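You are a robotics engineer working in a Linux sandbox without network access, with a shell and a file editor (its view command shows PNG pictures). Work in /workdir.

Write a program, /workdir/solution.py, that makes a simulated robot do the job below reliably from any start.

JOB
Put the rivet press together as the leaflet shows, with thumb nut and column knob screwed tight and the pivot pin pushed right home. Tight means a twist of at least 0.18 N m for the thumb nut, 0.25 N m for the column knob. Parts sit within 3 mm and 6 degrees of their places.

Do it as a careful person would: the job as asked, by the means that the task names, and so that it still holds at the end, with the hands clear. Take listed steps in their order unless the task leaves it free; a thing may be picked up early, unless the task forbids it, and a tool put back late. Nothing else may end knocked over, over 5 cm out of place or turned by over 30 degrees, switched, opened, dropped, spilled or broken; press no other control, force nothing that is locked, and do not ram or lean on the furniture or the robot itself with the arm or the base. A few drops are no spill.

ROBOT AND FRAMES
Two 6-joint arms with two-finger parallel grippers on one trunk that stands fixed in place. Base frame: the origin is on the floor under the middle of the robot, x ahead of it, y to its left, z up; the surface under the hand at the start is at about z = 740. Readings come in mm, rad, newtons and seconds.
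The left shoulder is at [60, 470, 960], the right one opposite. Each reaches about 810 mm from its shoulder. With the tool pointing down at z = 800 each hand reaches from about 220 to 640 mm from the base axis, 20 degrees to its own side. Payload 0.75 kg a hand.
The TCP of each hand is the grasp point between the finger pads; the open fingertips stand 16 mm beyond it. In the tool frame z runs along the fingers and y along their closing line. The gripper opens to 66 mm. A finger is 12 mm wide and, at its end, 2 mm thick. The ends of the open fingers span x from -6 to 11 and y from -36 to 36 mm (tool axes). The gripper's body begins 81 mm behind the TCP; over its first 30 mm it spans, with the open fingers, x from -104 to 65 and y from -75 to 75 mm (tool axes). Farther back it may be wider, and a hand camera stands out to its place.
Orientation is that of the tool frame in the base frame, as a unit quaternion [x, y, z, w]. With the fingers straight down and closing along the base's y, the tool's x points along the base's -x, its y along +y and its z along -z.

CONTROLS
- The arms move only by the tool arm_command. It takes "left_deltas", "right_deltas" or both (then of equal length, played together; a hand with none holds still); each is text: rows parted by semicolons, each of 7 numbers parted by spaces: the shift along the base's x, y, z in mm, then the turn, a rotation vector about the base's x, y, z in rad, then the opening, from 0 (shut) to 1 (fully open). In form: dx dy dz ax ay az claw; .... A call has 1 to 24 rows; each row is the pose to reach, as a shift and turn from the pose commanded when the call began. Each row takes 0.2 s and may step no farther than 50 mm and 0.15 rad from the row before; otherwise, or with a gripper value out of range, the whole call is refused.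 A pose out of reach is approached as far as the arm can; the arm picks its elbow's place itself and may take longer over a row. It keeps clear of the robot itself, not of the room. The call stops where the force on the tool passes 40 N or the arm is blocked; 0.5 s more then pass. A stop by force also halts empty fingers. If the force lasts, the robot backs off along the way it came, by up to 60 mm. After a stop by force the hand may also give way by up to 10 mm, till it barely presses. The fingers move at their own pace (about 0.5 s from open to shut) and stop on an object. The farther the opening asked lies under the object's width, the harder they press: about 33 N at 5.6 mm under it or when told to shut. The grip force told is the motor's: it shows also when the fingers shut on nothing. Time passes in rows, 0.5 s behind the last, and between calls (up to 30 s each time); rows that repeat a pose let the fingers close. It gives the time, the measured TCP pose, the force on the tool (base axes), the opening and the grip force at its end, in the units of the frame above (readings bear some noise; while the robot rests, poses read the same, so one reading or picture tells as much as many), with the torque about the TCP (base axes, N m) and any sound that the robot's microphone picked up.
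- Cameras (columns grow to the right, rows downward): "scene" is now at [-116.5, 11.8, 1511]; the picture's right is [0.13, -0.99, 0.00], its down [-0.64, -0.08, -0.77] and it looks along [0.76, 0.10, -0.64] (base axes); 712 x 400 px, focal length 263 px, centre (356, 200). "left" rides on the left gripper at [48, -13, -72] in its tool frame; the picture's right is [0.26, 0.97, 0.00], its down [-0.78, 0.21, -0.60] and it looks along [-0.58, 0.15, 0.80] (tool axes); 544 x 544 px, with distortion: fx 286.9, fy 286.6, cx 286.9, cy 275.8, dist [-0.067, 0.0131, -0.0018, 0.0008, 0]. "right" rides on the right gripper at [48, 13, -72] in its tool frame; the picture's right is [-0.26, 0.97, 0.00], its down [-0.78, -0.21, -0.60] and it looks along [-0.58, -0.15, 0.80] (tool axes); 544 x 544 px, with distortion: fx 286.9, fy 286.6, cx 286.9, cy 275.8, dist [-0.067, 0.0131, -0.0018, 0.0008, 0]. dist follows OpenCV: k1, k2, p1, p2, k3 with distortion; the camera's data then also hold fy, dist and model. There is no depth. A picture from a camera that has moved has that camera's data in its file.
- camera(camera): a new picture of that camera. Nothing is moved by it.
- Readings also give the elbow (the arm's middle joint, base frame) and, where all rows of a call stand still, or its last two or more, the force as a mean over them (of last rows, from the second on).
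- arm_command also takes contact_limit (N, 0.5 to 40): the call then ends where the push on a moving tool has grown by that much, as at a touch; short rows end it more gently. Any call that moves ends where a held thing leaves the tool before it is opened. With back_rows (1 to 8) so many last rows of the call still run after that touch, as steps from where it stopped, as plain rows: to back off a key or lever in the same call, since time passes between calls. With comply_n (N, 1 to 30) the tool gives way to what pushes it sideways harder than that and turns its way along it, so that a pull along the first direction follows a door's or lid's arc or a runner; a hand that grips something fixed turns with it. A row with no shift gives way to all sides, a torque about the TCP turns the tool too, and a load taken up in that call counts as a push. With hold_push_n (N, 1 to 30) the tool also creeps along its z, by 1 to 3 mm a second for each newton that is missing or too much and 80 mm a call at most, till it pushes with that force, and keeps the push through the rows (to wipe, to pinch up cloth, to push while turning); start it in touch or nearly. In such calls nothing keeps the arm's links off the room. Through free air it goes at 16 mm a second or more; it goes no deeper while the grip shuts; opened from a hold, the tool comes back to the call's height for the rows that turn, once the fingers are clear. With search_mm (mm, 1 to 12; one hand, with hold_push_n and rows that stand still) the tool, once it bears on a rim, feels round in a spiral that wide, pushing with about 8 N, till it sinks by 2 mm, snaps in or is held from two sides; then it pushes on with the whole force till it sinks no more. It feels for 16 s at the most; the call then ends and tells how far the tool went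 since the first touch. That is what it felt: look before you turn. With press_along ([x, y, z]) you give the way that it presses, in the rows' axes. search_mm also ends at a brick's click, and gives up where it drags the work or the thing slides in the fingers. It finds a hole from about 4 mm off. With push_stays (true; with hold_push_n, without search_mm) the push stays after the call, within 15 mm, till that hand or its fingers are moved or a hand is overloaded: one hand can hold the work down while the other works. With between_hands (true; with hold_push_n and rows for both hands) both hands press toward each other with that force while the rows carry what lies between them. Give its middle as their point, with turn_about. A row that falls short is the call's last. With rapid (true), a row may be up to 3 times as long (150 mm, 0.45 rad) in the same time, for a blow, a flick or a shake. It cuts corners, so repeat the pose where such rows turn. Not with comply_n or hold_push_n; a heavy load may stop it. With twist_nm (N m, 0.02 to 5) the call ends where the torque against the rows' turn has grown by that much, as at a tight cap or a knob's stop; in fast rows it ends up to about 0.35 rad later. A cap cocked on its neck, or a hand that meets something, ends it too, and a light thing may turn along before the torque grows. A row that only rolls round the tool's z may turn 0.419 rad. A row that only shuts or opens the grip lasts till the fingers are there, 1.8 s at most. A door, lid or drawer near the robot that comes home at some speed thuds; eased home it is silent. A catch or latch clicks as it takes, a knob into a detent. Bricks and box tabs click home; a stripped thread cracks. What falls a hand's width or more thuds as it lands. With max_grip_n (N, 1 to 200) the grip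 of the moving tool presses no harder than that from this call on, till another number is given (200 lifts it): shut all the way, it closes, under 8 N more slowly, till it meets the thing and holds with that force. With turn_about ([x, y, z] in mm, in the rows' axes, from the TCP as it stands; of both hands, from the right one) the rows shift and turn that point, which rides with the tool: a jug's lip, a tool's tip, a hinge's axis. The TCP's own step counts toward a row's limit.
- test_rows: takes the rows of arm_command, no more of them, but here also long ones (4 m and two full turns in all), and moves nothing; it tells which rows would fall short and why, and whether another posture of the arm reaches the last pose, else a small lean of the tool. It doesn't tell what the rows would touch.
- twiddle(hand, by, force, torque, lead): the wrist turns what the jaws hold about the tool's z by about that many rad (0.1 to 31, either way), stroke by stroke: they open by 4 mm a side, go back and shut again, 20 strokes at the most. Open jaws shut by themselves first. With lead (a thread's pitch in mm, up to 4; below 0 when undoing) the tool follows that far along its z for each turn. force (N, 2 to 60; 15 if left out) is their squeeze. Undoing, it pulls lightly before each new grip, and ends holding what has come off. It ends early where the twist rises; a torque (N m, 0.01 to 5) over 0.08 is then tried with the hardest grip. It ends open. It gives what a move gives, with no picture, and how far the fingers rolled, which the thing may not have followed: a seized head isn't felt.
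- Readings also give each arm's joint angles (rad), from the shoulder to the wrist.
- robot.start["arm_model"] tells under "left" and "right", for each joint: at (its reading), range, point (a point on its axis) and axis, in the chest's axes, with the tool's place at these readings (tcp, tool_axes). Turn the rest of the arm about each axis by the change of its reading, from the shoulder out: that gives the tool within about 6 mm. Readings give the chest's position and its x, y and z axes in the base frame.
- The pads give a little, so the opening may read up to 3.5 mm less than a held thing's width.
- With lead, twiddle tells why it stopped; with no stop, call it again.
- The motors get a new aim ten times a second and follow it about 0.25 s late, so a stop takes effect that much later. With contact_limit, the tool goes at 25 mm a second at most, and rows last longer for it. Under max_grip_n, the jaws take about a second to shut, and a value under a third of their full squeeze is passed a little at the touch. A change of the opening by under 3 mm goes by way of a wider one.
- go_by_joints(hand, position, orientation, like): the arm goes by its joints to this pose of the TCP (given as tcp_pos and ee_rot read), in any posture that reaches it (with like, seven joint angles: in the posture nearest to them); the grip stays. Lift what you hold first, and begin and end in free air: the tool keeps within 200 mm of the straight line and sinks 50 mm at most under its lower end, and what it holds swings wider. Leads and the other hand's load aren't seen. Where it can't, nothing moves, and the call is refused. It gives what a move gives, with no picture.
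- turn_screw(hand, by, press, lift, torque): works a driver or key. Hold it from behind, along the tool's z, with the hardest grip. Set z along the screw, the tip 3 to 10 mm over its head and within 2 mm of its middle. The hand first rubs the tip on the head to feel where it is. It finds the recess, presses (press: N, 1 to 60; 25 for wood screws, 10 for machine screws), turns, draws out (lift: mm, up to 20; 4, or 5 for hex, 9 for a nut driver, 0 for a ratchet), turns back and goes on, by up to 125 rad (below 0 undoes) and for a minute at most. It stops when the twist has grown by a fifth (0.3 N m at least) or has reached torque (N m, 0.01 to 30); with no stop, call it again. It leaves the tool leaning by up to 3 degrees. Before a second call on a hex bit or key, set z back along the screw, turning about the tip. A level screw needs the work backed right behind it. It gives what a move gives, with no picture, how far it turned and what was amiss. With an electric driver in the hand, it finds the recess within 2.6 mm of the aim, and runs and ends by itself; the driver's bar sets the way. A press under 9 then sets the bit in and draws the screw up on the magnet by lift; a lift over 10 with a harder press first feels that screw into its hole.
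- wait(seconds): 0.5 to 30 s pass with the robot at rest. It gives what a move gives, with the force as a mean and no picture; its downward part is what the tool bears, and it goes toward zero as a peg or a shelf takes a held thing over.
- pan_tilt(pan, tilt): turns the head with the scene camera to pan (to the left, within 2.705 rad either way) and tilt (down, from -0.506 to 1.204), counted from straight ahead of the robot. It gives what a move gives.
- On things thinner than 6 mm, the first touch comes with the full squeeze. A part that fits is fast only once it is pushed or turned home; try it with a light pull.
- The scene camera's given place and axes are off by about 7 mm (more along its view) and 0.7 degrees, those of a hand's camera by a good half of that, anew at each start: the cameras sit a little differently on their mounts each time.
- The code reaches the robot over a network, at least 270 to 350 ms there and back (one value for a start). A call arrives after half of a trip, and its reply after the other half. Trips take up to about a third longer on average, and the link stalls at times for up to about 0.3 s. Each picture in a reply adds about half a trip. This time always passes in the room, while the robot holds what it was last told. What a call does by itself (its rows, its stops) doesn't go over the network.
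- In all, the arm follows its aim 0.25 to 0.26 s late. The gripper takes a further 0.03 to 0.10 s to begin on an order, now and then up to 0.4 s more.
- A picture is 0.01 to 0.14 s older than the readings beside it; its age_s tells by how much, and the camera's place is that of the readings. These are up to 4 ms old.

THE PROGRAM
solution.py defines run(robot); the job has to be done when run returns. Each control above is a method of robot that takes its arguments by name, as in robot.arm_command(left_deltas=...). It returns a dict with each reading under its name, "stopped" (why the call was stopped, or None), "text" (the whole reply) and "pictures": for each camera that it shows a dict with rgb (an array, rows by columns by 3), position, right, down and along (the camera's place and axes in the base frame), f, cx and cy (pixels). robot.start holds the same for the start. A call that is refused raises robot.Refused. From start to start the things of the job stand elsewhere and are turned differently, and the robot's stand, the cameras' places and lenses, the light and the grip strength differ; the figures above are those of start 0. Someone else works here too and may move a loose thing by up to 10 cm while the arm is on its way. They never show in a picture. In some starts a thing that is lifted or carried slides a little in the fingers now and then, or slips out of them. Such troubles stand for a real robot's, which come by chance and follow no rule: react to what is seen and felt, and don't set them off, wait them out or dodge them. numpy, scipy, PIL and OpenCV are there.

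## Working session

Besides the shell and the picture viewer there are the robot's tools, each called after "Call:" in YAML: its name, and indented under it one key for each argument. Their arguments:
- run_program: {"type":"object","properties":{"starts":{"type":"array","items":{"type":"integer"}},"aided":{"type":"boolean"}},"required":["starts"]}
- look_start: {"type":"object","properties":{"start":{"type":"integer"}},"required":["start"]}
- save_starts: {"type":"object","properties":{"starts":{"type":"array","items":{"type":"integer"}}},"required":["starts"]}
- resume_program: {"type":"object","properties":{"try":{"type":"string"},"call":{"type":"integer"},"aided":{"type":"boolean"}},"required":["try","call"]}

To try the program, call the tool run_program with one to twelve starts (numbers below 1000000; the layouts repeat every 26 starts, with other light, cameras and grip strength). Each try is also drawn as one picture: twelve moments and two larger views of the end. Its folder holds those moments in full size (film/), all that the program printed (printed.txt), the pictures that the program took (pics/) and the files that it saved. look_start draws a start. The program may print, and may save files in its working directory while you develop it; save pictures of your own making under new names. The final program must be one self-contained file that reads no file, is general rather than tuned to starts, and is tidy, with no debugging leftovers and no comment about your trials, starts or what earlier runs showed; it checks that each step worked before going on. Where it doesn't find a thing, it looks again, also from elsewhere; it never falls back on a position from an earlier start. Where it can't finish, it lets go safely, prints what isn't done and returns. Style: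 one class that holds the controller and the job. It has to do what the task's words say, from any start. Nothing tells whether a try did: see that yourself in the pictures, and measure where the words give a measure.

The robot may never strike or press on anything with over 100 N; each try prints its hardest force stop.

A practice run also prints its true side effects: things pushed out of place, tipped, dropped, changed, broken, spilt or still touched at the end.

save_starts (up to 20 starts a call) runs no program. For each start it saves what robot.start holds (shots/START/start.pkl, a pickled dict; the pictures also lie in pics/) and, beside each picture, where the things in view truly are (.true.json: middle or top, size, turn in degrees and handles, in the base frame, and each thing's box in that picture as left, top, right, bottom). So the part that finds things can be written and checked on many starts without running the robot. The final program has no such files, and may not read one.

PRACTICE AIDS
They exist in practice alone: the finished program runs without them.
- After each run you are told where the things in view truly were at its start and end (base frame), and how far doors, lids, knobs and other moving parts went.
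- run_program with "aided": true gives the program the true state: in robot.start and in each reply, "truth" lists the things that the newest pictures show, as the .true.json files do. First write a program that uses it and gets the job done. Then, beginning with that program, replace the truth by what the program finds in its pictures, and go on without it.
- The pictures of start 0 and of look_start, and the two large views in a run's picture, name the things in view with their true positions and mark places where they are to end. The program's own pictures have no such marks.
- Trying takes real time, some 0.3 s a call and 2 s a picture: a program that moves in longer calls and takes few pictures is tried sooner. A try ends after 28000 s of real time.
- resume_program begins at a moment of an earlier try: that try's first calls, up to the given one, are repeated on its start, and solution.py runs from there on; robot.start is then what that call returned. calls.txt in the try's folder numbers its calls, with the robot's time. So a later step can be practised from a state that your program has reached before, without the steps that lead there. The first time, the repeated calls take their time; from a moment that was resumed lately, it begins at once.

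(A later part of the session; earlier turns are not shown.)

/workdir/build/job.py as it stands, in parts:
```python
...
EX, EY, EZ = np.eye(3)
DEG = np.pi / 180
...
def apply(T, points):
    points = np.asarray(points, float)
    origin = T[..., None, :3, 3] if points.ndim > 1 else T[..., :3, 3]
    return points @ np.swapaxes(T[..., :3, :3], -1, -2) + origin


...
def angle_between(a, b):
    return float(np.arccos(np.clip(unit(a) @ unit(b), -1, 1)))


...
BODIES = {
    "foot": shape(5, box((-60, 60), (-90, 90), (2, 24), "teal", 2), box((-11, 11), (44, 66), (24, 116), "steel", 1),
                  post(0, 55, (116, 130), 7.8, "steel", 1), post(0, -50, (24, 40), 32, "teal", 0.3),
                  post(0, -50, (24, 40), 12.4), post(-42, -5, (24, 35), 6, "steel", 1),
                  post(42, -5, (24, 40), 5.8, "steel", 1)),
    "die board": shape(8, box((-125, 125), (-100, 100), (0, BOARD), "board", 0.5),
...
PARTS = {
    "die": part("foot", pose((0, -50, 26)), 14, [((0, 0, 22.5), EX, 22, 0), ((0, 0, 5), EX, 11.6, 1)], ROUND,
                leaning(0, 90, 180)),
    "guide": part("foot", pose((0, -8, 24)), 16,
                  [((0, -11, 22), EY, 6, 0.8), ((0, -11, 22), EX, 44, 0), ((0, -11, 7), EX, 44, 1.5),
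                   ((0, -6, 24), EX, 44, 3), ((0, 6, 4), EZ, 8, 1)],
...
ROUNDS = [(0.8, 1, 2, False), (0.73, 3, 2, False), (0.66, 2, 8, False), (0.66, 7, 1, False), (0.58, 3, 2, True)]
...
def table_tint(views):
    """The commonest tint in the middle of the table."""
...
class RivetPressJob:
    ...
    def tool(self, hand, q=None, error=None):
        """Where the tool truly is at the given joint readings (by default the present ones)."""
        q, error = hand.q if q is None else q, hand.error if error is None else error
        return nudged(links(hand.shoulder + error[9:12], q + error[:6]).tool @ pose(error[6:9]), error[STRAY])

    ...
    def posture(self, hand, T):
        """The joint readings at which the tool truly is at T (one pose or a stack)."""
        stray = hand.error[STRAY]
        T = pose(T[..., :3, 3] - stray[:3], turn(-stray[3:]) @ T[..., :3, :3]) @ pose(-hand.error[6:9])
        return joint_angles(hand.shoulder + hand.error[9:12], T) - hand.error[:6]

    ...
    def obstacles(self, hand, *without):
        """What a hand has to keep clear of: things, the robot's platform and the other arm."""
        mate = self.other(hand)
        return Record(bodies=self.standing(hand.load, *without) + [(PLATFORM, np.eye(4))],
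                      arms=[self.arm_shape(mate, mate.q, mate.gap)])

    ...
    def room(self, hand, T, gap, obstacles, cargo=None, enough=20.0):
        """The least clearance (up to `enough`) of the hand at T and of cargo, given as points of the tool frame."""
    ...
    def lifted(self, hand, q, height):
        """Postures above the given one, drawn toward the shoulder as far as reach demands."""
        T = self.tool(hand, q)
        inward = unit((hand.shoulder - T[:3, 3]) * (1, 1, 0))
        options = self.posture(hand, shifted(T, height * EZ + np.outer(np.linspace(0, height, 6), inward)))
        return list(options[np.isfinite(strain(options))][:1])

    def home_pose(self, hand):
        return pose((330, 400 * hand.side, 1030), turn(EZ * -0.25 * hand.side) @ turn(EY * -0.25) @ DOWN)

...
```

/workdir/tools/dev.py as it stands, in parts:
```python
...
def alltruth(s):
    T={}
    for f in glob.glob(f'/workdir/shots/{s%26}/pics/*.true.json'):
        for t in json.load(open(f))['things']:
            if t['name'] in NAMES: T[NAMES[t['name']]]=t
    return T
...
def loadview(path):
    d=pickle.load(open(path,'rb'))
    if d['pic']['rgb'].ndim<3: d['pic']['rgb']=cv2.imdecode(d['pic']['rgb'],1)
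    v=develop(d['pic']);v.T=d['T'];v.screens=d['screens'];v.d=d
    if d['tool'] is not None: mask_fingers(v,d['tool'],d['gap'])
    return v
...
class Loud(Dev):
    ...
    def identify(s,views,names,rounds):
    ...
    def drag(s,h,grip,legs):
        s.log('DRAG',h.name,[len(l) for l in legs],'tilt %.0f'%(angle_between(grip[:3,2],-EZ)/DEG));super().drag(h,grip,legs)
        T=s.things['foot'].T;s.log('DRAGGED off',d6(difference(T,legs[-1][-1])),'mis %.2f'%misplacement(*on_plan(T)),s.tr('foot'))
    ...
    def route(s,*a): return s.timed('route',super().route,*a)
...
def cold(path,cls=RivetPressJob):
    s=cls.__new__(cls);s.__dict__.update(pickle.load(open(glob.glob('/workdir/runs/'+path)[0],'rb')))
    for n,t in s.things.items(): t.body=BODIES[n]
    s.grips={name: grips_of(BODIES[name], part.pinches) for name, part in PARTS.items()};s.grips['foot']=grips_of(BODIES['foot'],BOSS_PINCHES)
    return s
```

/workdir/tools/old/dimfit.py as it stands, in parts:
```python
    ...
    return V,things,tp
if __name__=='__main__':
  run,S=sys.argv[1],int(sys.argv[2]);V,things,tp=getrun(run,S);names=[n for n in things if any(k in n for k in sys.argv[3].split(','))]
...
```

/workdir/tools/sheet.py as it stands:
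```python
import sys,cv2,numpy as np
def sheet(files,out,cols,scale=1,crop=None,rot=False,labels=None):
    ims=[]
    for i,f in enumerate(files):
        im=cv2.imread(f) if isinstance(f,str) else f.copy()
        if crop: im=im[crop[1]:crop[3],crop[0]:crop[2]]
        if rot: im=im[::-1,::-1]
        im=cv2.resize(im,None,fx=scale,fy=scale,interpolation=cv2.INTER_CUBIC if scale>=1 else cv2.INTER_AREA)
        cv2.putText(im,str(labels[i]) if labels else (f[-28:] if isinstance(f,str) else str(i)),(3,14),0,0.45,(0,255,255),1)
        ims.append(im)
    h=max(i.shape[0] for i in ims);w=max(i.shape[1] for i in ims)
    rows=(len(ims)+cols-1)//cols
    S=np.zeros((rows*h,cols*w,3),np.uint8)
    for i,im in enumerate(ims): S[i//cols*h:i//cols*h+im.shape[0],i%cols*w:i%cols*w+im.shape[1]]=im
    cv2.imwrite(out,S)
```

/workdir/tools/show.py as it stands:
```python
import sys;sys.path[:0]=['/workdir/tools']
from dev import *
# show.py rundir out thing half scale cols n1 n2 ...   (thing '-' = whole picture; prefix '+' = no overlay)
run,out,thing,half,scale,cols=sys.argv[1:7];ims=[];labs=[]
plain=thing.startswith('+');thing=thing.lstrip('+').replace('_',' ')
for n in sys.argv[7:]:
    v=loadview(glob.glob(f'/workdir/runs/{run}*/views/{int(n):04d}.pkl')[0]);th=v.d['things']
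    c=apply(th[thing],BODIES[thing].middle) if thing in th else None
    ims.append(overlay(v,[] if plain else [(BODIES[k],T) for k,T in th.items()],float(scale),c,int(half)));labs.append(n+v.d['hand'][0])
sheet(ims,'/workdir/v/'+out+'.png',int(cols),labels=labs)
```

View /workdir/v/a.png

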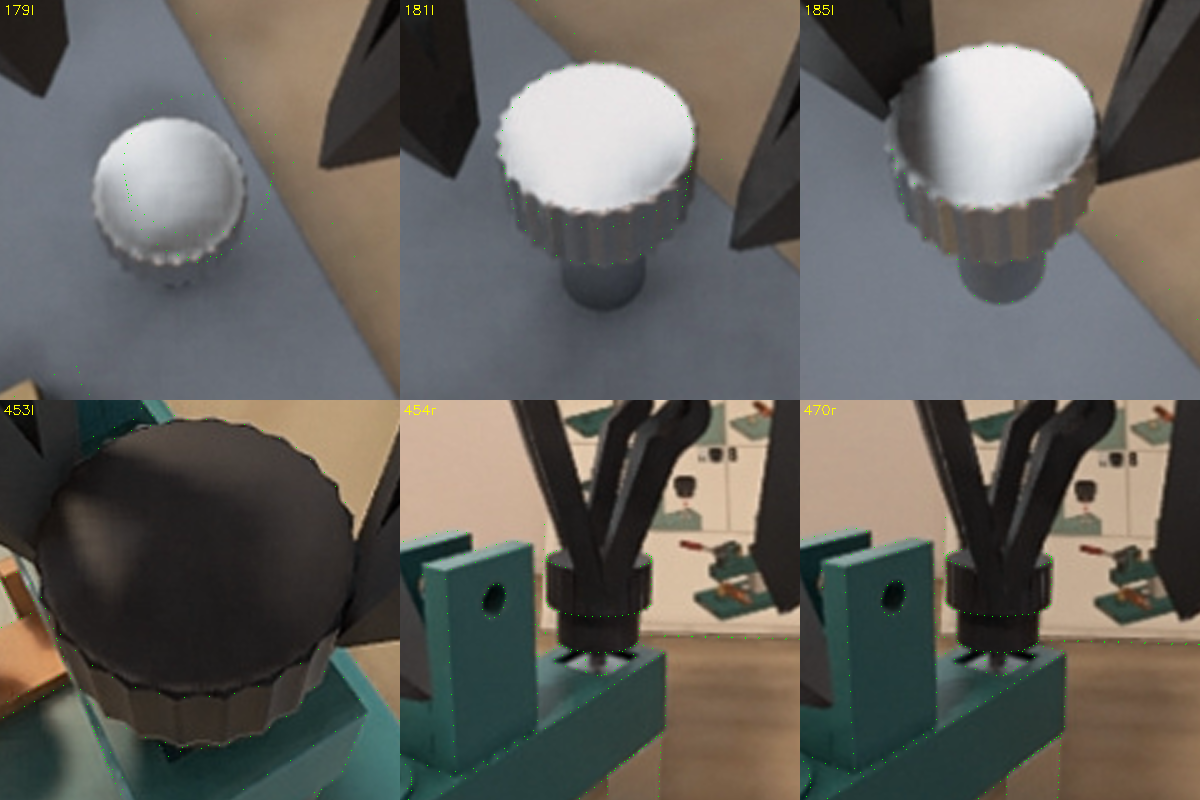

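```bash
cd /workdir; python3 - <<'E'
import sys;sys.path[:0]=['/workdir/tools']
from dev import *
o={}
for n in range(26):
    for k,t in alltruth(n).items():
        if t['tilt'] and k!='pin': o.setdefault(k,[]).append('%d:%d'%(n,t['tilt']))
for k in o: print(k,*o[k])
for d in sorted(glob.glob('/workdir/runs/044*')):
    j=cold(d.split('/')[-1]+'/cp_survey39.pkl');T=alltruth(int(d[-2:]))
    print(d[-2:],' '.join('%s %.0f/%d(%.1f)'%(k[:5],angle_between(t.T[:3,2],EZ)/DEG,T[k]['tilt'],np.sqrt(j.cov[t.slots[3],t.slots[3]])/DEG) for k,t in j.things.items() if k in PARTS and k not in('pin',)))
    if d[-2:]=='26': print(j.things['thumb nut'].T)
E
cat src/e_find.py | sed -n '1,22p;104,155p'
```

```text
guide 0:90 1:5 2:8 5:8 6:6 8:13 9:9 14:7 17:22 18:15 21:9 25:14
spacer 0:90 6:16 8:90 13:90 17:90 20:90
head 0:11 1:90 22:61
knob 1:90 3:75 5:21 19:74
thumb nut 24:180
26 die 2/0(1.4) guide 91/90(1.2) thumb 18/0(13.4) space 89/90(0.8) head 11/11(0.3) knob 1/0(1.2) sprin 2/0(1.7) ram 0/0(0.3) lever 1/0(1.1)
[[   1.     0.    -0.3  621.2]
 [  -0.     1.     0.  -202.1]
 [   0.3   -0.     0.9  738.2]
 [   0.     0.     0.     1. ]]
27 die 1/0(1.9) guide 5/5(0.6) thumb 0/0(0.8) space 1/0(0.9) head 90/90(0.6) knob 89/90(13.7) sprin 4/0(1.2) ram 0/0(0.3) lever 1/0(1.0)
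29 die 1/0(1.5) guide 0/0(0.8) thumb 1/0(1.0) space 0/0(0.7) head 0/0(0.4) knob 75/75(13.5) sprin 2/0(1.1) ram 0/0(0.3) lever 1/0(1.2)
31 die 1/0(1.3) guide 8/8(0.7) thumb 1/0(0.8) space 1/0(0.5) head 0/0(0.3) knob 22/21(1.0) sprin 1/0(1.3) ram 1/0(0.3) lever 1/0(1.2)
33 die 1/0(1.1) guide 0/0(0.7) thumb 0/0(0.8) space 1/0(0.5) head 0/0(0.4) knob 1/0(1.1) sprin 2/0(1.5) ram 0/0(0.2) lever 1/0(1.1)
35 die 1/0(1.4) guide 9/9(0.6) thumb 0/0(0.9) space 1/0(0.5) head 0/0(0.4) knob 1/0(1.1) sprin 1/0(1.3) ram 0/0(0.3) lever 1/0(1.2)
36 die 5/0(2.3) guide 0/0(0.9) thumb 1/0(0.9) space 1/0(0.4) head 0/0(0.4) knob 0/0(1.1) sprin 2/0(1.2) ram 1/0(0.3) lever 1/0(1.3)
39 die 1/0(1.4) guide 1/0(0.8) thumb 1/0(0.9) space 90/90(0.7) head 0/0(0.3) knob 0/0(1.0) sprin 3/0(1.7) ram 0/0(0.4) lever 1/0(1.1)
46 die 2/0(1.3) guide 1/0(0.7) thumb 0/0(0.8) space 89/90(0.6) head 0/0(0.3) knob 1/0(1.1) sprin 2/0(1.3) ram 0/0(0.4) lever 1/0(1.2)
48 die 2/0(1.3) guide 0/0(0.9) thumb 1/0(0.9) space 0/0(0.5) head 62/61(0.5) knob 1/0(1.0) sprin 1/0(1.1) ram 0/0(0.3) lever 1/0(1.0)
50 die 1/0(1.4) guide 0/0(0.7) thumb 179/180(0.9) space 1/0(0.5) head 0/0(0.4) knob 1/0(1.1) sprin 1/0(1.0) ram 0/0(0.3) lever 1/0(1.1)
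51 die 3/0(1.2) guide 13/14(0.8) thumb 1/0(0.8) space 0/0(0.4) head 0/0(0.3) knob 0/0(1.1) sprin 1/0(1.0) ram 0/0(0.4) lever 1/0(1.2)
from d_parts import *


# ---------------------------------------------------------------- finding things

# Each paint's lightness, redness, blueness and amount of detail, set against the table's: means and spreads.
PAINTS = {
    "table": [(0, 0, 0, 0), (0.14, 0.03, 0.04, 0.4)], "board": [(-0.06, -0.2, 0.28, 0.1), (0.14, 0.03, 0.03, 0.5)],
    "wood": [(-0.15, 0, -0.04, 1.6), (0.37, 0.07, 0.1, 0.6)], "paper": [(0.1, -0.08, 0.12, 1.2), (0.45, 0.12, 0.05, 0.9)],
    "teal": [(-0.45, -0.6, 0.23, 0.8), (0.35, 0.16, 0.05, 0.7)], "red": [(-0.4, 0.7, 0.21, 1.2), (0.25, 0.2, 0.06, 0.6)],
    "orange": [(-0.2, 0.32, -0.33, 1.4), (0.3, 0.08, 0.18, 0.7)], "brass": [(-0.1, 0, -0.35, 1.9), (0.38, 0.09, 0.17, 0.4)],
    "black": [(-0.65, -0.18, 0.26, 1.3), (0.4, 0.06, 0.06, 0.8)], "steel": [(0, -0.12, 0.17, 1.5), (0.4, 0.08, 0.1, 0.8)]}
# The space over the table in which things are sought, as a grid of cells.
CELL, CORNER, CELLS = 4.0, np.array([190.0, -520.0, TABLE + 2]), (170, 280, 34)
PROBES = 70
# From where each hand surveys its half of the table: x, outward y, z, and yaw and pitch in degrees.
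SURVEY = [(400, 400, 990, 25, -5), (400, 410, 960, -30, 15), (420, 480, 1010, -90, 0), (550, 460, 960, -90, 15),
          (450, 260, 1010, -90, 30), (400, 130, 960, -20, -20), (400, 110, 960, 0, 15), (550, 210, 1010, 90, 30)]
# Rounds of a search: the merit that is enough, how many places and turns are tried, and whether tipped poses are.
ROUNDS = [(0.8, 1, 2, False), (0.73, 3, 2, False), (0.66, 2, 8, False), (0.66, 7, 1, False), (0.58, 3, 2, True)]




def likely_poses(volume, body, probe, rests, lifts, places, count):
    """At each of the places where the paints stand out most, the best few unlike turns of each way to rest."""
    maps = [np.array([paint_scores(volume, probe, T, lifts).max(0) for T in turns]) for turns in rests]
    best = np.max([scores.max(0) for scores in maps], 0)
    reach = int((body.radius + 25) / CELL)
    best -= cv2.dilate(best, cv2.circle(np.zeros((2 * reach + 1,) * 2, np.uint8), (reach, reach), reach, 1)) // 2
    for _ in range(places):
        x, y = np.unravel_index(best.argmax(), best.shape)
        best[max(x - 9, 0):x + 10, max(y - 9, 0):y + 10] = -9999
        x, y = max(x - 3, 0), max(y - 3, 0)
        for turns, scores in zip(rests, maps):
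            near = scores[:, x:x + 7, y:y + 7].copy()
            for _ in range(min(len(turns), count)):
                k, dx, dy = np.unravel_index(near.argmax(), near.shape)
                near[np.abs(turns[:, :3, :3] - turns[k, :3, :3]).max((1, 2)) < 0.6] = -9999
                yield shifted(turns[k], CORNER - 2 * EZ + CELL * np.c_[np.tile((x + dx, y + dy), (lifts, 1)), :lifts])


def air_under(body, T, others):
    """How far a body at T is from touching the table or another thing."""
    skin = apply(T, body.skin)
    return max(min([skin[:, 2].min() - TABLE] + [body_distance(*other, skin, 30).min() for other in others]), 0)


def rests_of(name, tipped):
    """The ways in which a thing may lie on the table, each at all turns; if `tipped`, also leaning on something."""
    body, yaws = BODIES[name], np.arange(24) * 15 * DEG
    if name not in PARTS:
        return [resting(body, EZ, yaws if name != "leaflet" else np.arange(-3, 4) * 5 * DEG)]
    ups = list(PARTS[name].rests)
    if tipped:
        ups += [aligning(EZ, up) @ turn(25 * DEG * axis) @ EZ for up in ups for axis in (EX, -EX, EY, -EY)]
    return [resting(body, up, yaws[:1] if len(PARTS[name].twins) > 20 and abs(up[2]) > 0.99 else yaws) for up in ups]


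def overlap(body, T, other, place):
    """The share of a body's surface that lies inside another body or right at it."""
    return (body_distance(other, place, apply(T, body.skin), 1) < -1).mean()


def telling_views(views, body, T, others, count):
    """The views that show most of a body."""
    def worth(view):
        points = apply(T, body.point[::len(body.point) // 30 + 1])
        pixels, depth = project(view, points)
        shown = in_sight(view, pixels, depth)
        shown[shown] = in_the_open(view.T[:3, 3], points[shown], others, view.screens)
        return shown.mean() ** 2 / max(norm(points.mean(0) - view.T[:3, 3]), 250)

    return sorted(views, key=worth, reverse=True)[:count]
```

```bash
cd /workdir; cat > /tmp/i1.py <<'E'
import sys;sys.path[:0]=['/workdir/tools']
from dev import *
def views_of(run,j,a,b):
    V=[]
    for f in sorted(glob.glob('/workdir/runs/%s/views/*.pkl'%run)):
        n=int(f[-8:-4])
        if a<=n<=b: v=loadview(f);v.n=n;v.hand=j.hands[v.d['hand']=='right'];V.append(v)
    for h in j.hands: h.table_tint=table_tint([v for v in V if v.hand is h])
    return V
if __name__=='__main__':
    run,cp,a,b=sys.argv[1:5];j=cold(run+'/cp_%s.pkl'%cp);V=views_of(run,j,int(a),int(b));names=[x.replace('_',' ') for x in sys.argv[5:]] or list(PARTS)
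    for n in names: j.things[n].T=None
    t=time.time();j.identify(V,names,ROUNDS);print(time.time()-t)
    for f in sorted(j.debug,key=lambda f:-f.merit)[:int(os.environ.get('N',14))]:
        if f.name==os.environ.get('W',f.name): print(f.name,'%.2f match %.2f share %.2f'%(f.merit,f.match,f.share),apply(f.T,BODIES[f.name].middle),'tilt %.0f'%(angle_between(f.T[:3,2],EZ)/DEG),'*'*(j.things[f.name].T is f.T or (j.things[f.name].T is not None and np.allclose(j.things[f.name].T,f.T))))
E
N=200 W="thumb nut" python3 /tmp/i1.py 044_start26 survey39 0 39; sed -n '150,201p' src/b_see.py
```

```text
53.7606303691864
thumb nut 0.90 match 0.88 share 0.11 [ 614.9 -200.1  756.8] tilt 17 *
thumb nut 0.79 match 0.66 share 1.00 [534.5 349.4 767.1] tilt 1 
thumb nut 0.58 match 0.41 share 1.00 [ 732.6 -213.9  749.4] tilt 60 
thumb nut 0.57 match 0.40 share 1.00 [ 732.2 -215.2  750.2] tilt 65 
thumb nut 0.56 match 0.37 share 1.00 [ 734.9 -210.8  752.5] tilt 76 
thumb nut 0.55 match 0.38 share 1.00 [535.7 601.3 749.6] tilt 77 
thumb nut 0.55 match 0.37 share 1.00 [ 729.  -217.9  753.7] tilt 78 
thumb nut 0.49 match 0.32 share 1.00 [534.3 598.6 749. ] tilt 85 
thumb nut 0.49 match 0.32 share 1.00 [534.3 598.6 749. ] tilt 85 
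thumb nut 0.49 match 0.32 share 1.00 [534.3 598.6 749. ] tilt 85 
thumb nut 0.49 match 0.33 share 1.00 [548.1 601.4 750.1] tilt 90 
thumb nut 0.48 match 0.31 share 1.00 [534.8 598.5 748. ] tilt 78 
thumb nut 0.48 match 0.31 share 1.00 [534.8 598.5 748. ] tilt 78 
thumb nut 0.48 match 0.32 share 1.00 [545.7 598.9 752.5] tilt 107 
thumb nut 0.48 match 0.34 share 1.00 [548.2 601.4 748.7] tilt 93 
thumb nut 0.48 match 0.34 share 1.00 [548.2 601.4 748.7] tilt 93 
thumb nut 0.46 match 0.30 share 1.00 [535.7 599.2 746.3] tilt 79 
thumb nut 0.45 match 0.33 share 1.00 [ 621.1 -351.8  760. ] tilt 164 
thumb nut 0.42 match 0.27 share 1.00 [ 628.  -344.4  752. ] tilt 90 
thumb nut 0.42 match 0.27 share 1.00 [537.1 597.  747.3] tilt 82 
thumb nut 0.41 match 0.25 share 1.00 [542.9 595.8 755. ] tilt 87 
thumb nut 0.41 match 0.25 share 1.00 [535.7 596.7 748.8] tilt 69 
thumb nut 0.40 match 0.25 share 1.00 [541.4 592.3 755.3] tilt 100 
thumb nut 0.40 match 0.24 share 1.00 [537.2 593.5 750.7] tilt 93 
thumb nut 0.40 match 0.32 share 1.00 [542.8 356.2 773.4] tilt 60 
thumb nut 0.38 match 0.32 share 0.57 [ 483.  -201.   749.2] tilt 67 
thumb nut 0.38 match 0.24 share 1.00 [528.3 594.2 756.1] tilt 94 
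thumb nut 0.38 match 0.25 share 1.00 [ 617.7 -350.4  756.5] tilt 15 
thumb nut 0.38 match 0.29 share 0.58 [ 486.  -214.6  751.7] tilt 47 
thumb nut 0.37 match 0.30 share 0.84 [ 730.5 -111.7  749.4] tilt 79 
thumb nut 0.36 match 0.29 share 0.78 [ 733.1 -123.8  747.2] tilt 73 
thumb nut 0.36 match 0.24 share 1.00 [536.4 350.6 772.2] tilt 160 
thumb nut 0.36 match 0.25 share 0.98 [ 632.8 -350.6  747. ] tilt 86 
thumb nut 0.36 match 0.30 share 0.84 [ 473.9 -197.7  763.2] tilt 94 
thumb nut 0.35 match 0.29 share 0.88 [ 722.9 -118.3  759.3] tilt 173 
thumb nut 0.35 match 0.25 share 1.00 [567.9 288.9 769.9] tilt 94 
thumb nut 0.35 match 0.31 share 0.97 [ 717.6 -200.1  753.8] tilt 81 
thumb nut 0.35 match 0.27 share 0.69 [ 481.3 -192.3  751.8] tilt 65 
thumb nut 0.35 match 0.21 share 1.00 [532.2 592.  753.5] tilt 55 
thumb nut 0.35 match 0.25 share 0.99 [561.2 285.5 766.4] tilt 163 
thumb nut 0.35 match 0.28 share 0.78 [ 476.1 -197.1  759. ] tilt 97 
thumb nut 0.33 match 0.23 share 1.00 [ 614.4 -341.2  747.3] tilt 84 
thumb nut 0.33 match 0.24 share 0.76 [ 626.4 -356.   746.4] tilt 72 
thumb nut 0.33 match 0.21 share 1.00 [563.7 284.1 767.3] tilt 92 
thumb nut 0.33 match 0.21 share 1.00 [563.6 283.8 767.9] tilt 94 
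thumb nut 0.33 match 0.23 share 1.00 [569.1 287.7 769.5] tilt 93 
thumb nut 0.32 match 0.23 share 1.00 [ 614.4 -341.6  747.6] tilt 87 
thumb nut 0.32 match 0.24 share 1.00 [552.2 346.4 774.9] tilt 93 
thumb nut 0.31 match 0.30 share 0.22 [ 615.8 -209.1  759. ] tilt 179 
thumb nut 0.31 match 0.20 share 1.00 [533.  594.1 749.2] tilt 62 
thumb nut 0.31 match 0.24 share 0.76 [ 479.4 -204.   753.4] tilt 71 
thumb nut 0.30 match 0.21 share 0.47 [ 475.1 -214.9  750.9] tilt 78 
thumb nut 0.30 match 0.22 share 0.84 [ 621.9 -346.7  754.5] tilt 173 
thumb nut 0.28 match 0.24 share 0.88 [ 718.2 -200.7  753.9] tilt 96 
thumb nut 0.28 match 0.23 share 0.58 [ 634.1 -221.1  749.4] tilt 86 
thumb nut 0.24 match 0.19 share 0.56 [ 474.5 -199.3  753.9] tilt 85 
thumb nut 0.24 match 0.25 share 0.99 [ 474.8 -221.8  767.9] tilt 51 
thumb nut 0.24 match 0.21 share 0.58 [ 462.9 -210.9  749.2] tilt 80 
thumb nut 0.24 match 0.19 share 0.72 [ 631.2 -228.5  749.7] tilt 70 
thumb nut 0.22 match 0.21 share 0.72 [ 463.3 -217.2  752.7] tilt 81 
thumb nut 0.22 match 0.22 share 1.00 [ 477.  -224.2  773.8] tilt 83 
thumb nut 0.20 match 0.22 share 0.96 [ 717.5 -111.5  759.9] tilt 17 


def hunt(sights, T, cov, doubt):
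    """The nudge of T, drawn from cov, that lays the edges of (view, edges) pairs best on the pictures."""
    random = np.random.default_rng(0)
    root = np.linalg.cholesky(cov + 1e-12 * np.eye(6))
    best, scale = np.zeros((1, 6)), 1.3
    while doubt * scale > 1:
        draws = np.vstack([best, best[random.integers(len(best), size=1500)] + scale * random.normal(size=(1500, 6))])
        blur = min((1, 2, 4, 8), key=lambda b: abs(b - doubt * scale / 4))
        poses = nudged(T, draws @ root.T)
        score = sum(edge_scores(view, edges, poses, blur) for view, edges in sights)
        score /= sum(min(len(edges.points), 120) for _, edges in sights)
        best = draws[np.argsort(0.002 * (draws ** 2).sum(1) - score)[:25]]
        scale *= 0.4
    return root @ best[0]


def fit_pose(views, body, start, cov, others=()):
    """The pose of a body, near start by cov, that fits the edges in the views; None if they hardly show it."""
    def sights_at(T):
        sights = [(view, visible_edges(view, body, T, others)) for view in views]
        return [(view, edges) for view, edges in sights if len(edges.points) > 10]

    T, sights = start, sights_at(start)
    if not sights:
        return None
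    doubt = max(pixel_doubt(view, edges, T, cov) for view, edges in sights)
    if doubt > 1.2:
        T = nudged(T, hunt(sights, T, cov, doubt))
    prior = np.linalg.inv(cov)
    for spread in (3, 2, 2, 1.4, 1.4, 1, 1)[0 if doubt > 8 else 1:]:
        A, b = prior.copy(), prior @ difference(start, T)
        found = expected = 0.0
        sights = sights_at(T)
        for view, edges in sights:
            points = apply(T, edges.points)
            pixels, depth, normal, slope = trace(view, points, edges.tangents @ T[:3, :3].T)
            offset, trust = edge_offsets(view, pixels, normal, spread)
            J = np.c_[slope, cross(points - T[:3, 3], slope)]
            blur = (0.6 * spread) ** 2 + (0.25 * view.f[0] / depth) ** 2
            weight = trust * edges.weight / blur * min(0.7, 50 / len(points))
            A += J.T @ (J * weight[:, None])
            b += J.T @ (weight * offset)
            found += trust @ edges.weight
            expected += edges.weight.sum()
        if not sights:
            return None
        T = nudged(T, np.linalg.solve(A, b))
    step = difference(T, start)
    return Record(T=T, step=step, cov=np.linalg.inv(A), match=found / expected, amount=expected, doubt=doubt,
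                  surprise=float(np.sqrt(step @ prior @ step)), share=max(edges.share for _, edges in sights))
```

```bash
cd /workdir; ls runs/044_start48/views | head -60 | tr '\n' ' '; python3 tools/show.py 044_start48 a head 110 2 3 16 18 41 76 78 74
```

```text
0005.pkl 0007.pkl 0009.pkl 0011.pkl 0013.pkl 0015.pkl 0017.pkl 0019.pkl 0023.pkl 0025.pkl 0027.pkl 0029.pkl 0031.pkl 0033.pkl 0035.pkl 0037.pkl 0041.pkl 0043.pkl 0048.pkl 0053.pkl 0056.pkl 0059.pkl 0061.pkl 0063.pkl 0065.pkl 0067.pkl 0069.pkl 0071.pkl 0073.pkl 0077.pkl 0079.pkl 0081.pkl 0083.pkl 0085.pkl 0087.pkl 0089.pkl 0091.pkl 0095.pkl 0097.pkl 0099.pkl 0101.pkl 0103.pkl 0105.pkl 0107.pkl 0109.pkl 0112.pkl 0114.pkl 0116.pkl 0118.pkl 0120.pkl 0122.pkl 0124.pkl 0126.pkl 0129.pkl 0131.pkl 0133.pkl 0135.pkl 0137.pkl 0139.pkl 0141.pkl Traceback (most recent call last):
  File "/workdir/tools/show.py", line 7, in <module>
    v=loadview(glob.glob(f'/workdir/runs/{run}*/views/{int(n):04d}.pkl')[0]);th=v.d['things']
               ~~~~~~~~~~~~~~~~~~~~~~~~~~~~~~~~~~~~~~~~~~~~~~~~~~~~~~~~~^^^
IndexError: list index out of range
```

View /workdir/v/a.png

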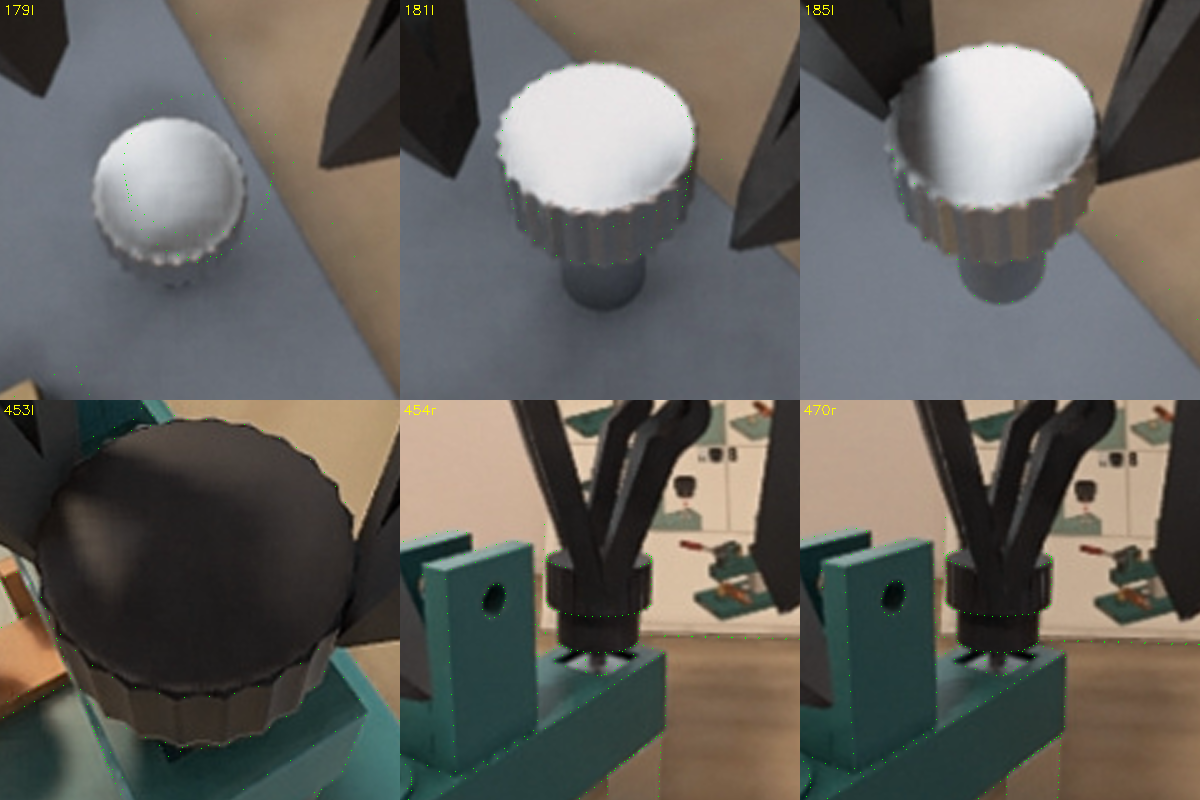

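```bash
cd /workdir; python3 tools/show.py 044_start48 a head 100 2 3 15 17 35
```

```text
(no output)
```

View /workdir/v/a.png

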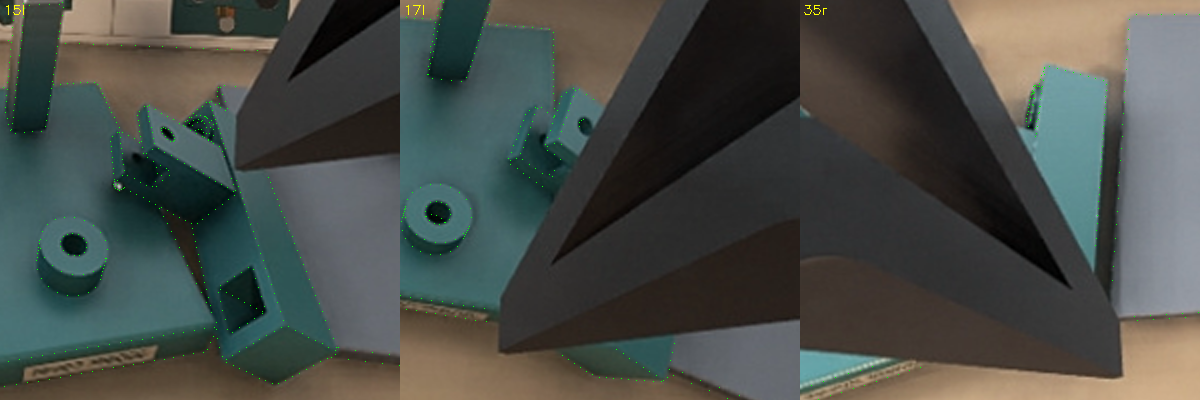

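```bash
cd /workdir; N=8 python3 /tmp/i1.py 044_start48 sb161 57 93 head;  N=8 python3 /tmp/i1.py 044_start48 sb161 94 127 head; python3 tools/show.py 044_start48 a - 272 0.8 3 56 69 71 73 87 89; sed -n '23,103p' src/e_find.py
```

```text
58.02154278755188
head 0.82 match 0.65 share 0.99 [393.2  41.3 775.8] tilt 63 
head 0.82 match 0.65 share 0.99 [393.2  41.3 775.8] tilt 63 
head 0.82 match 0.65 share 0.99 [393.2  41.3 775.8] tilt 63 
head 0.82 match 0.65 share 0.99 [393.2  41.3 775.8] tilt 63 
head 0.82 match 0.65 share 0.99 [393.2  41.3 775.8] tilt 63 
head 0.82 match 0.65 share 0.99 [393.6  41.4 776.1] tilt 63 
head 0.63 match 0.46 share 0.99 [393.2  41.5 777.5] tilt 63 
head 0.63 match 0.46 share 1.00 [393.5  41.8 772.1] tilt 68 
57.15861368179321
head 0.89 match 0.70 share 1.00 [395.   40.3 776. ] tilt 63 
head 0.85 match 0.67 share 1.00 [395.   40.6 777.1] tilt 63 
head 0.81 match 0.63 share 1.00 [394.9  40.5 776.3] tilt 63 
head 0.61 match 0.43 share 0.99 [394.7  40.7 769.6] tilt 73 
head 0.61 match 0.43 share 0.99 [394.7  40.7 769.6] tilt 73 
head 0.61 match 0.43 share 0.99 [394.7  40.7 769.6] tilt 73 
head 0.61 match 0.43 share 0.99 [394.7  40.7 769.6] tilt 73 
head 0.61 match 0.43 share 0.99 [394.7  40.7 769.6] tilt 73 
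def paint_numbers(body):
    return np.array([list(PAINTS).index(piece.paint or "table") for piece in body.pieces])


def tints(view):
    """Lightness, redness, blueness and amount of detail of a picture at half its size, as logarithms."""
    red, green, blue = np.log(cv2.GaussianBlur(np.float32(view.rgb), (0, 0), 0.7)[::2, ::2] + 8).transpose(2, 0, 1)
    detail = cv2.GaussianBlur(np.sqrt(view.tensor[..., 0] + view.tensor[..., 2]), (0, 0), 2.0)[::2, ::2]
    return np.dstack([(red + green + blue) / 3, red - green, blue - green, np.log(detail + 2)])


def backdrop(view, standing):
    """The paint and the point that each pixel of the half-size picture would show, were nothing else there."""
    height, width = view.clear.shape
    eye, rays = view.T[:3, 3], rays_of(view, np.mgrid[:height:2, :width:2][::-1].transpose(1, 2, 0))
    depth, paint = (TABLE - eye[2]) / np.minimum(rays[..., 2], -0.01), np.zeros(rays.shape[:2], int)
    for body, T in standing:
        near = np.nonzero(np.linalg.norm(cross(unit(rays), apply(T, body.middle) - eye), axis=2) < body.radius)
        hit, owner = first_hit(body, apply(inverse(T), eye), rays[near] @ T[:3, :3])
        front = tuple(index[hit < depth[near]] for index in near)
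        paint[front], depth[front] = paint_numbers(body)[owner[hit < depth[near]]], hit[hit < depth[near]]
    return paint, eye + rays * depth[..., None]


def table_tint(views):
    """The commonest tint in the middle of the table."""
    samples = []
    for view in views:
        x, y, _ = backdrop(view, [])[1].transpose(2, 0, 1)
        samples.append(tints(view)[view.clear[::2, ::2] & (x > 220) & (x < 690) & (np.abs(y) < 450)][::7])
    samples = np.vstack(samples)
    return np.median(samples[np.abs(samples - np.median(samples, 0))[:, 1:3].max(1) < 0.08], 0)


def paint_volume(views, standing):
    """For each paint and cell, how far (-1 to 1) the pictures speak for that paint, not for the known backdrop."""
    total = np.zeros((CELLS[2], CELLS[0], CELLS[1], len(PAINTS)), np.float32)
    for view in views:
        tint = tints(view) - view.hand.table_tint.astype(np.float32)
        misfit = np.dstack([(((tint - mean) / spread) ** 2).sum(2) / 2 + np.log(spread).sum()
                            for mean, spread in np.float32(list(PAINTS.values()))]).clip(max=3)
        paint, points = backdrop(view, standing)
        evidence = np.tanh((np.take_along_axis(misfit, paint[..., None], 2) - misfit) / 4)
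        evidence[..., 0] = 1
        nearness = np.minimum(380 / np.linalg.norm(points - view.T[:3, 3], axis=2), 1) ** 3
        evidence *= (nearness * view.clear[::2, ::2])[..., None]
        K = np.array([[view.f[0], 0, view.centre[0]], [0, view.f[1], view.centre[1]], [0, 0, 2]]) @ view.T[:3, :3].T
        for level, layer in enumerate(total):
            corner = CORNER + level * CELL * EZ
            warp = K @ np.c_[CELL * EY, CELL * EX, corner - view.T[:3, 3]]
            layer += cv2.warpPerspective(evidence * (points[..., 2:] < corner[2] + 2), warp, CELLS[1::-1],
                                         flags=cv2.INTER_LINEAR | cv2.WARP_INVERSE_MAP)
    return np.ascontiguousarray((100 * total / (total[..., :1] + 0.7)).transpose(3, 0, 1, 2), np.int16)


def probes(body):
    """Points in and around a body, with the paint of the nearest piece; those inside come first."""
    around = 6 + 0.05 * body.radius
    points = body.middle + np.random.default_rng(0).uniform(-1, 1, (60000, 3)) * (body.bounds.half + 2 * around)
    distances = np.array([piece_distance(p, points) if p.paint else np.full(len(points), np.inf) for p in body.pieces])
    inside = np.flatnonzero(distances.min(0) < 0)[:PROBES]
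    outside = np.flatnonzero(np.abs(distances.min(0) - 1.5 * around) < around / 2)[:PROBES]
    chosen = np.r_[inside, outside]
    return Record(points=points[chosen], paint=paint_numbers(body)[distances.argmin(0)[chosen]])


def paint_scores(volume, probe, T, lifts):
    """How well the paints fit a body turned and raised like T, for each lift (in cells) and each column of cells."""
    sums = np.zeros((2, lifts) + CELLS[:2], np.int16)
    steps = np.rint((apply(T, probe.points) - 2 * EZ) / CELL).astype(int)
    for i, ((x, y, z), paint) in enumerate(zip(steps, probe.paint)):
        if 0 <= z <= CELLS[2] - lifts:
            source = volume[paint, z:z + lifts, max(x, 0):CELLS[0] + min(x, 0), max(y, 0):CELLS[1] + min(y, 0)]
            sums[i // PROBES, :, max(-x, 0):CELLS[0] - max(x, 0), max(-y, 0):CELLS[1] - max(y, 0)] += source
    return sums[0] - sums[1] // 2


def paint_score(volume, probe, T):
    """How well (up to about 1) the paints fit a body at T."""
    x, y, z = np.clip(np.rint((apply(T, probe.points) - CORNER) / CELL).astype(int), (0, 0, -1), np.add(CELLS, -1)).T
    return float((volume[probe.paint, z, x, y] * (z >= 0)) @ np.repeat([1, -0.5], PROBES)) / (100 * PROBES)
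```

View /workdir/v/a.png

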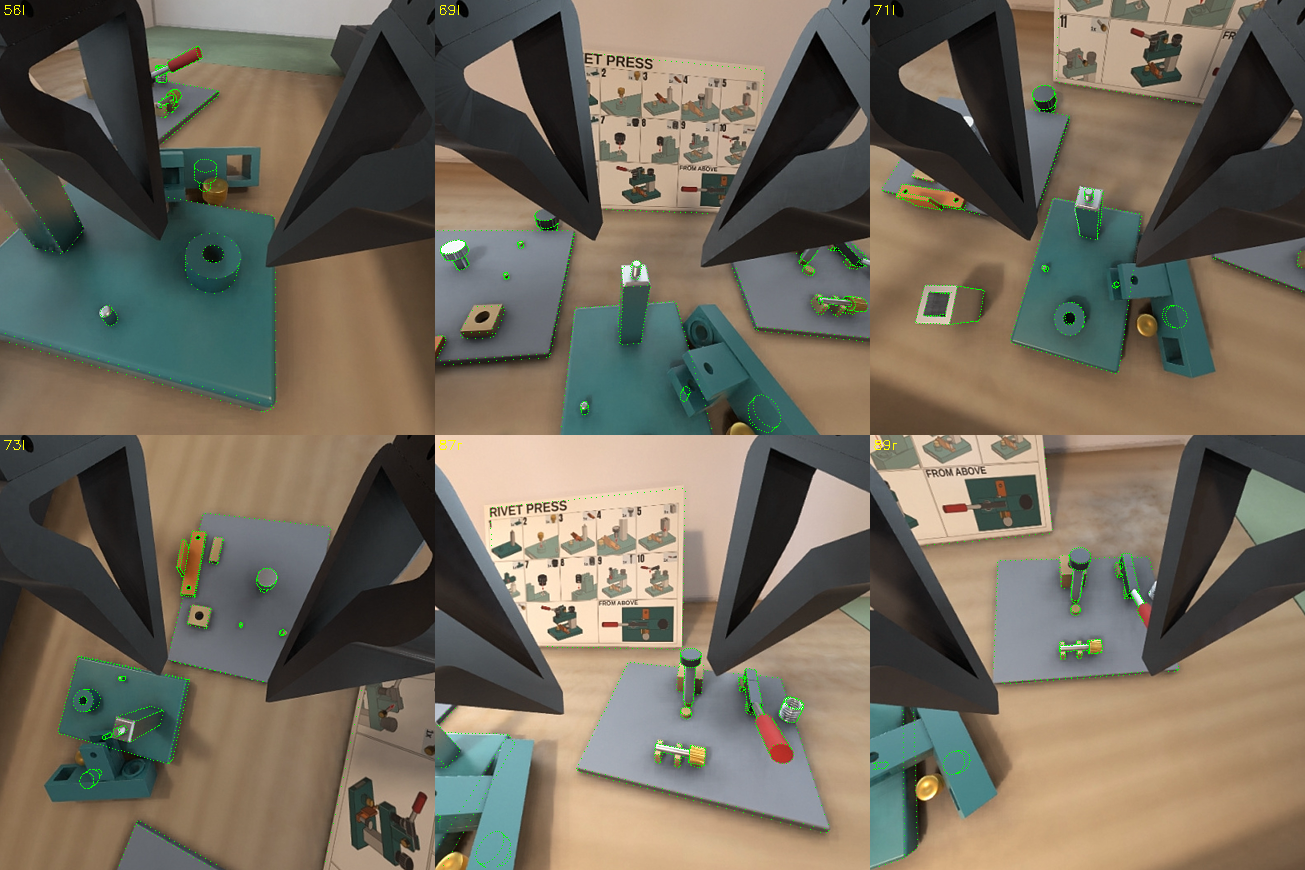

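```bash
cd /workdir; grep -h pulled runs/044_start{46,48,50}/out.txt | sed -E 's/ +/ /g' | cut -c1-150 | head -12; awk '$1>=199 && $1<=212' runs/044_start36/out.txt | grep -v " look " | sed -E 's/ +/ /g' | cut -c1-150; python3 - <<'E'
import sys;sys.path[:0]=['/workdir/tools']
from dev import *
j=cold('044_start36/cp_sb200.pkl');l,r=j.hands
print(j.tool(l)[:3,3],j.tool(r)[:3,3],r.q,r.gap,r.opening)
ob=j.obstacles(r);print(j.room(r,j.tool(r),66,ob),j.room(r,j.tool(r),66,Record(bodies=ob.bodies,arms=[])))
print([ (h,[q for q in j.lifted(r,r.q,h)]) for h in (50,110,190)], j.room(r,j.home_pose(r),66,ob))
print(j.route(l,j.posture(l,j.home_pose(l))))
E
```

```text
 66 162 pulled [-18.4 -2.9 14. ] F [-1.6 1.8 -0.3] lag [-14.5 -10.9 0.1 | 0.1 0.7 0.0] gap 0.0
 114 274 pulled [-17.3 -0.4 14. ] F [-1.1 0.1 0.2] lag [-15.9 -10.8 -0.3 | -0.3 0.7 -1.4] gap 0.0
 161 385 pulled [-18.4 -3.4 14. ] F [21.8 9.8 1. ] lag [8.1 5.7 0.2 | 0.7 -0.7 -0.3] gap 31.3
 165 391 pulled [ -1.8 -23.8 14. ] F [-0.2 0.6 0. ] lag [0.2 86.2 24.5 | -3.8 -2.6 -10.9] gap 0.2
 46 126 pulled [-21. 9.2 14. ] F [ 26.8 -10.6 -7.3] lag [4.0 1.6 0.9 | 0.2 -0.4 -0.2] gap 31.9
 51 136 pulled [-23.8 3. 14. ] F [0. 0.6 1.9] lag [81.8 12.1 6.6 | -0.5 -1.0 4.7] gap 31.2
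 47 133 pulled [-17.4 -6.4 14. ] F [ 1.6 -1.1 -0.2] lag [89.1 19.5 3.1 | 0.1 0.7 57.6] gap 0.0
 60 156 pulled [-16.5 -6.4 14. ] F [ 0.4 -2. -0.3] lag [56.8 8.8 8.2 | -1.3 0.1 39.7] gap 0.4
 73 178 pulled [-16.2 -4.1 14. ] F [-0.2 1.1 -0.2] lag [21.8 -4.7 7.8 | -0.7 0.1 20.1] gap 0.0
 121 294 pulled [-15.8 -1.9 14. ] F [-1. 1.4 -0.1] lag [-10.8 -10.1 3.3 | -0.4 0.5 2.1] gap 0.3
 200 407 SEATED thumb nut [-0.0 -0.1 0.7 | 0.5 -0.4 0.1] [297.0, 64.0] z[772.0, 808.0] y-172.0 t0
 200 407 CHECKPOINT thumbnut_done call 200
 200 407 PLAN spacer 2.5 ['l w36 ->(371,80) up0 tilt0']
 200 407 PICK spacer l w36 ->(371,80) up0 tilt0 [467.0, 459.0] z[749.0, 813.0] y-45.0 t0
 200 407 SETBACK there is no clear way for the right hand @ ['install', 'pick', 'go_home', 'travel']
 200 407 CHECKPOINT sb200 call 200
 202 420 PLAN spacer 2.5 ['l w36 ->(371,80) up0 tilt0']
 202 420 PICK spacer l w36 ->(371,80) up0 tilt0 [467.0, 459.0] z[749.0, 813.0] y-45.0 t0
 210 432 gap 35.3 inhand [-1.0 -0.1 1.3 | -0.2 1.1 -0.6] F [-1.5 0.1 -4.1]
[300.9  66.7 855.9] [157.9  93.4 885.5] [ 1.6  0.8  1.  -0.7  1.3  2.1] 66.2 66.0
19.30321799695298 19.30321799695298
[(50, [array([ 1.6,  0.8,  0.9, -0.7,  1.4,  2. ])]), (110, [array([ 1.6,  0.8,  0.7, -0.7,  1.6,  1.9])]), (190, [array([ 1.6,  0.6,  0.7, -0.7,  1.7,  1.8])])] 20.0
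[array([-1.1,  0.5,  1.5,  0. ,  1.1,  0.2]), array([-0.3, -0.4,  2.1,  0.1,  1.2, -0. ])]
```

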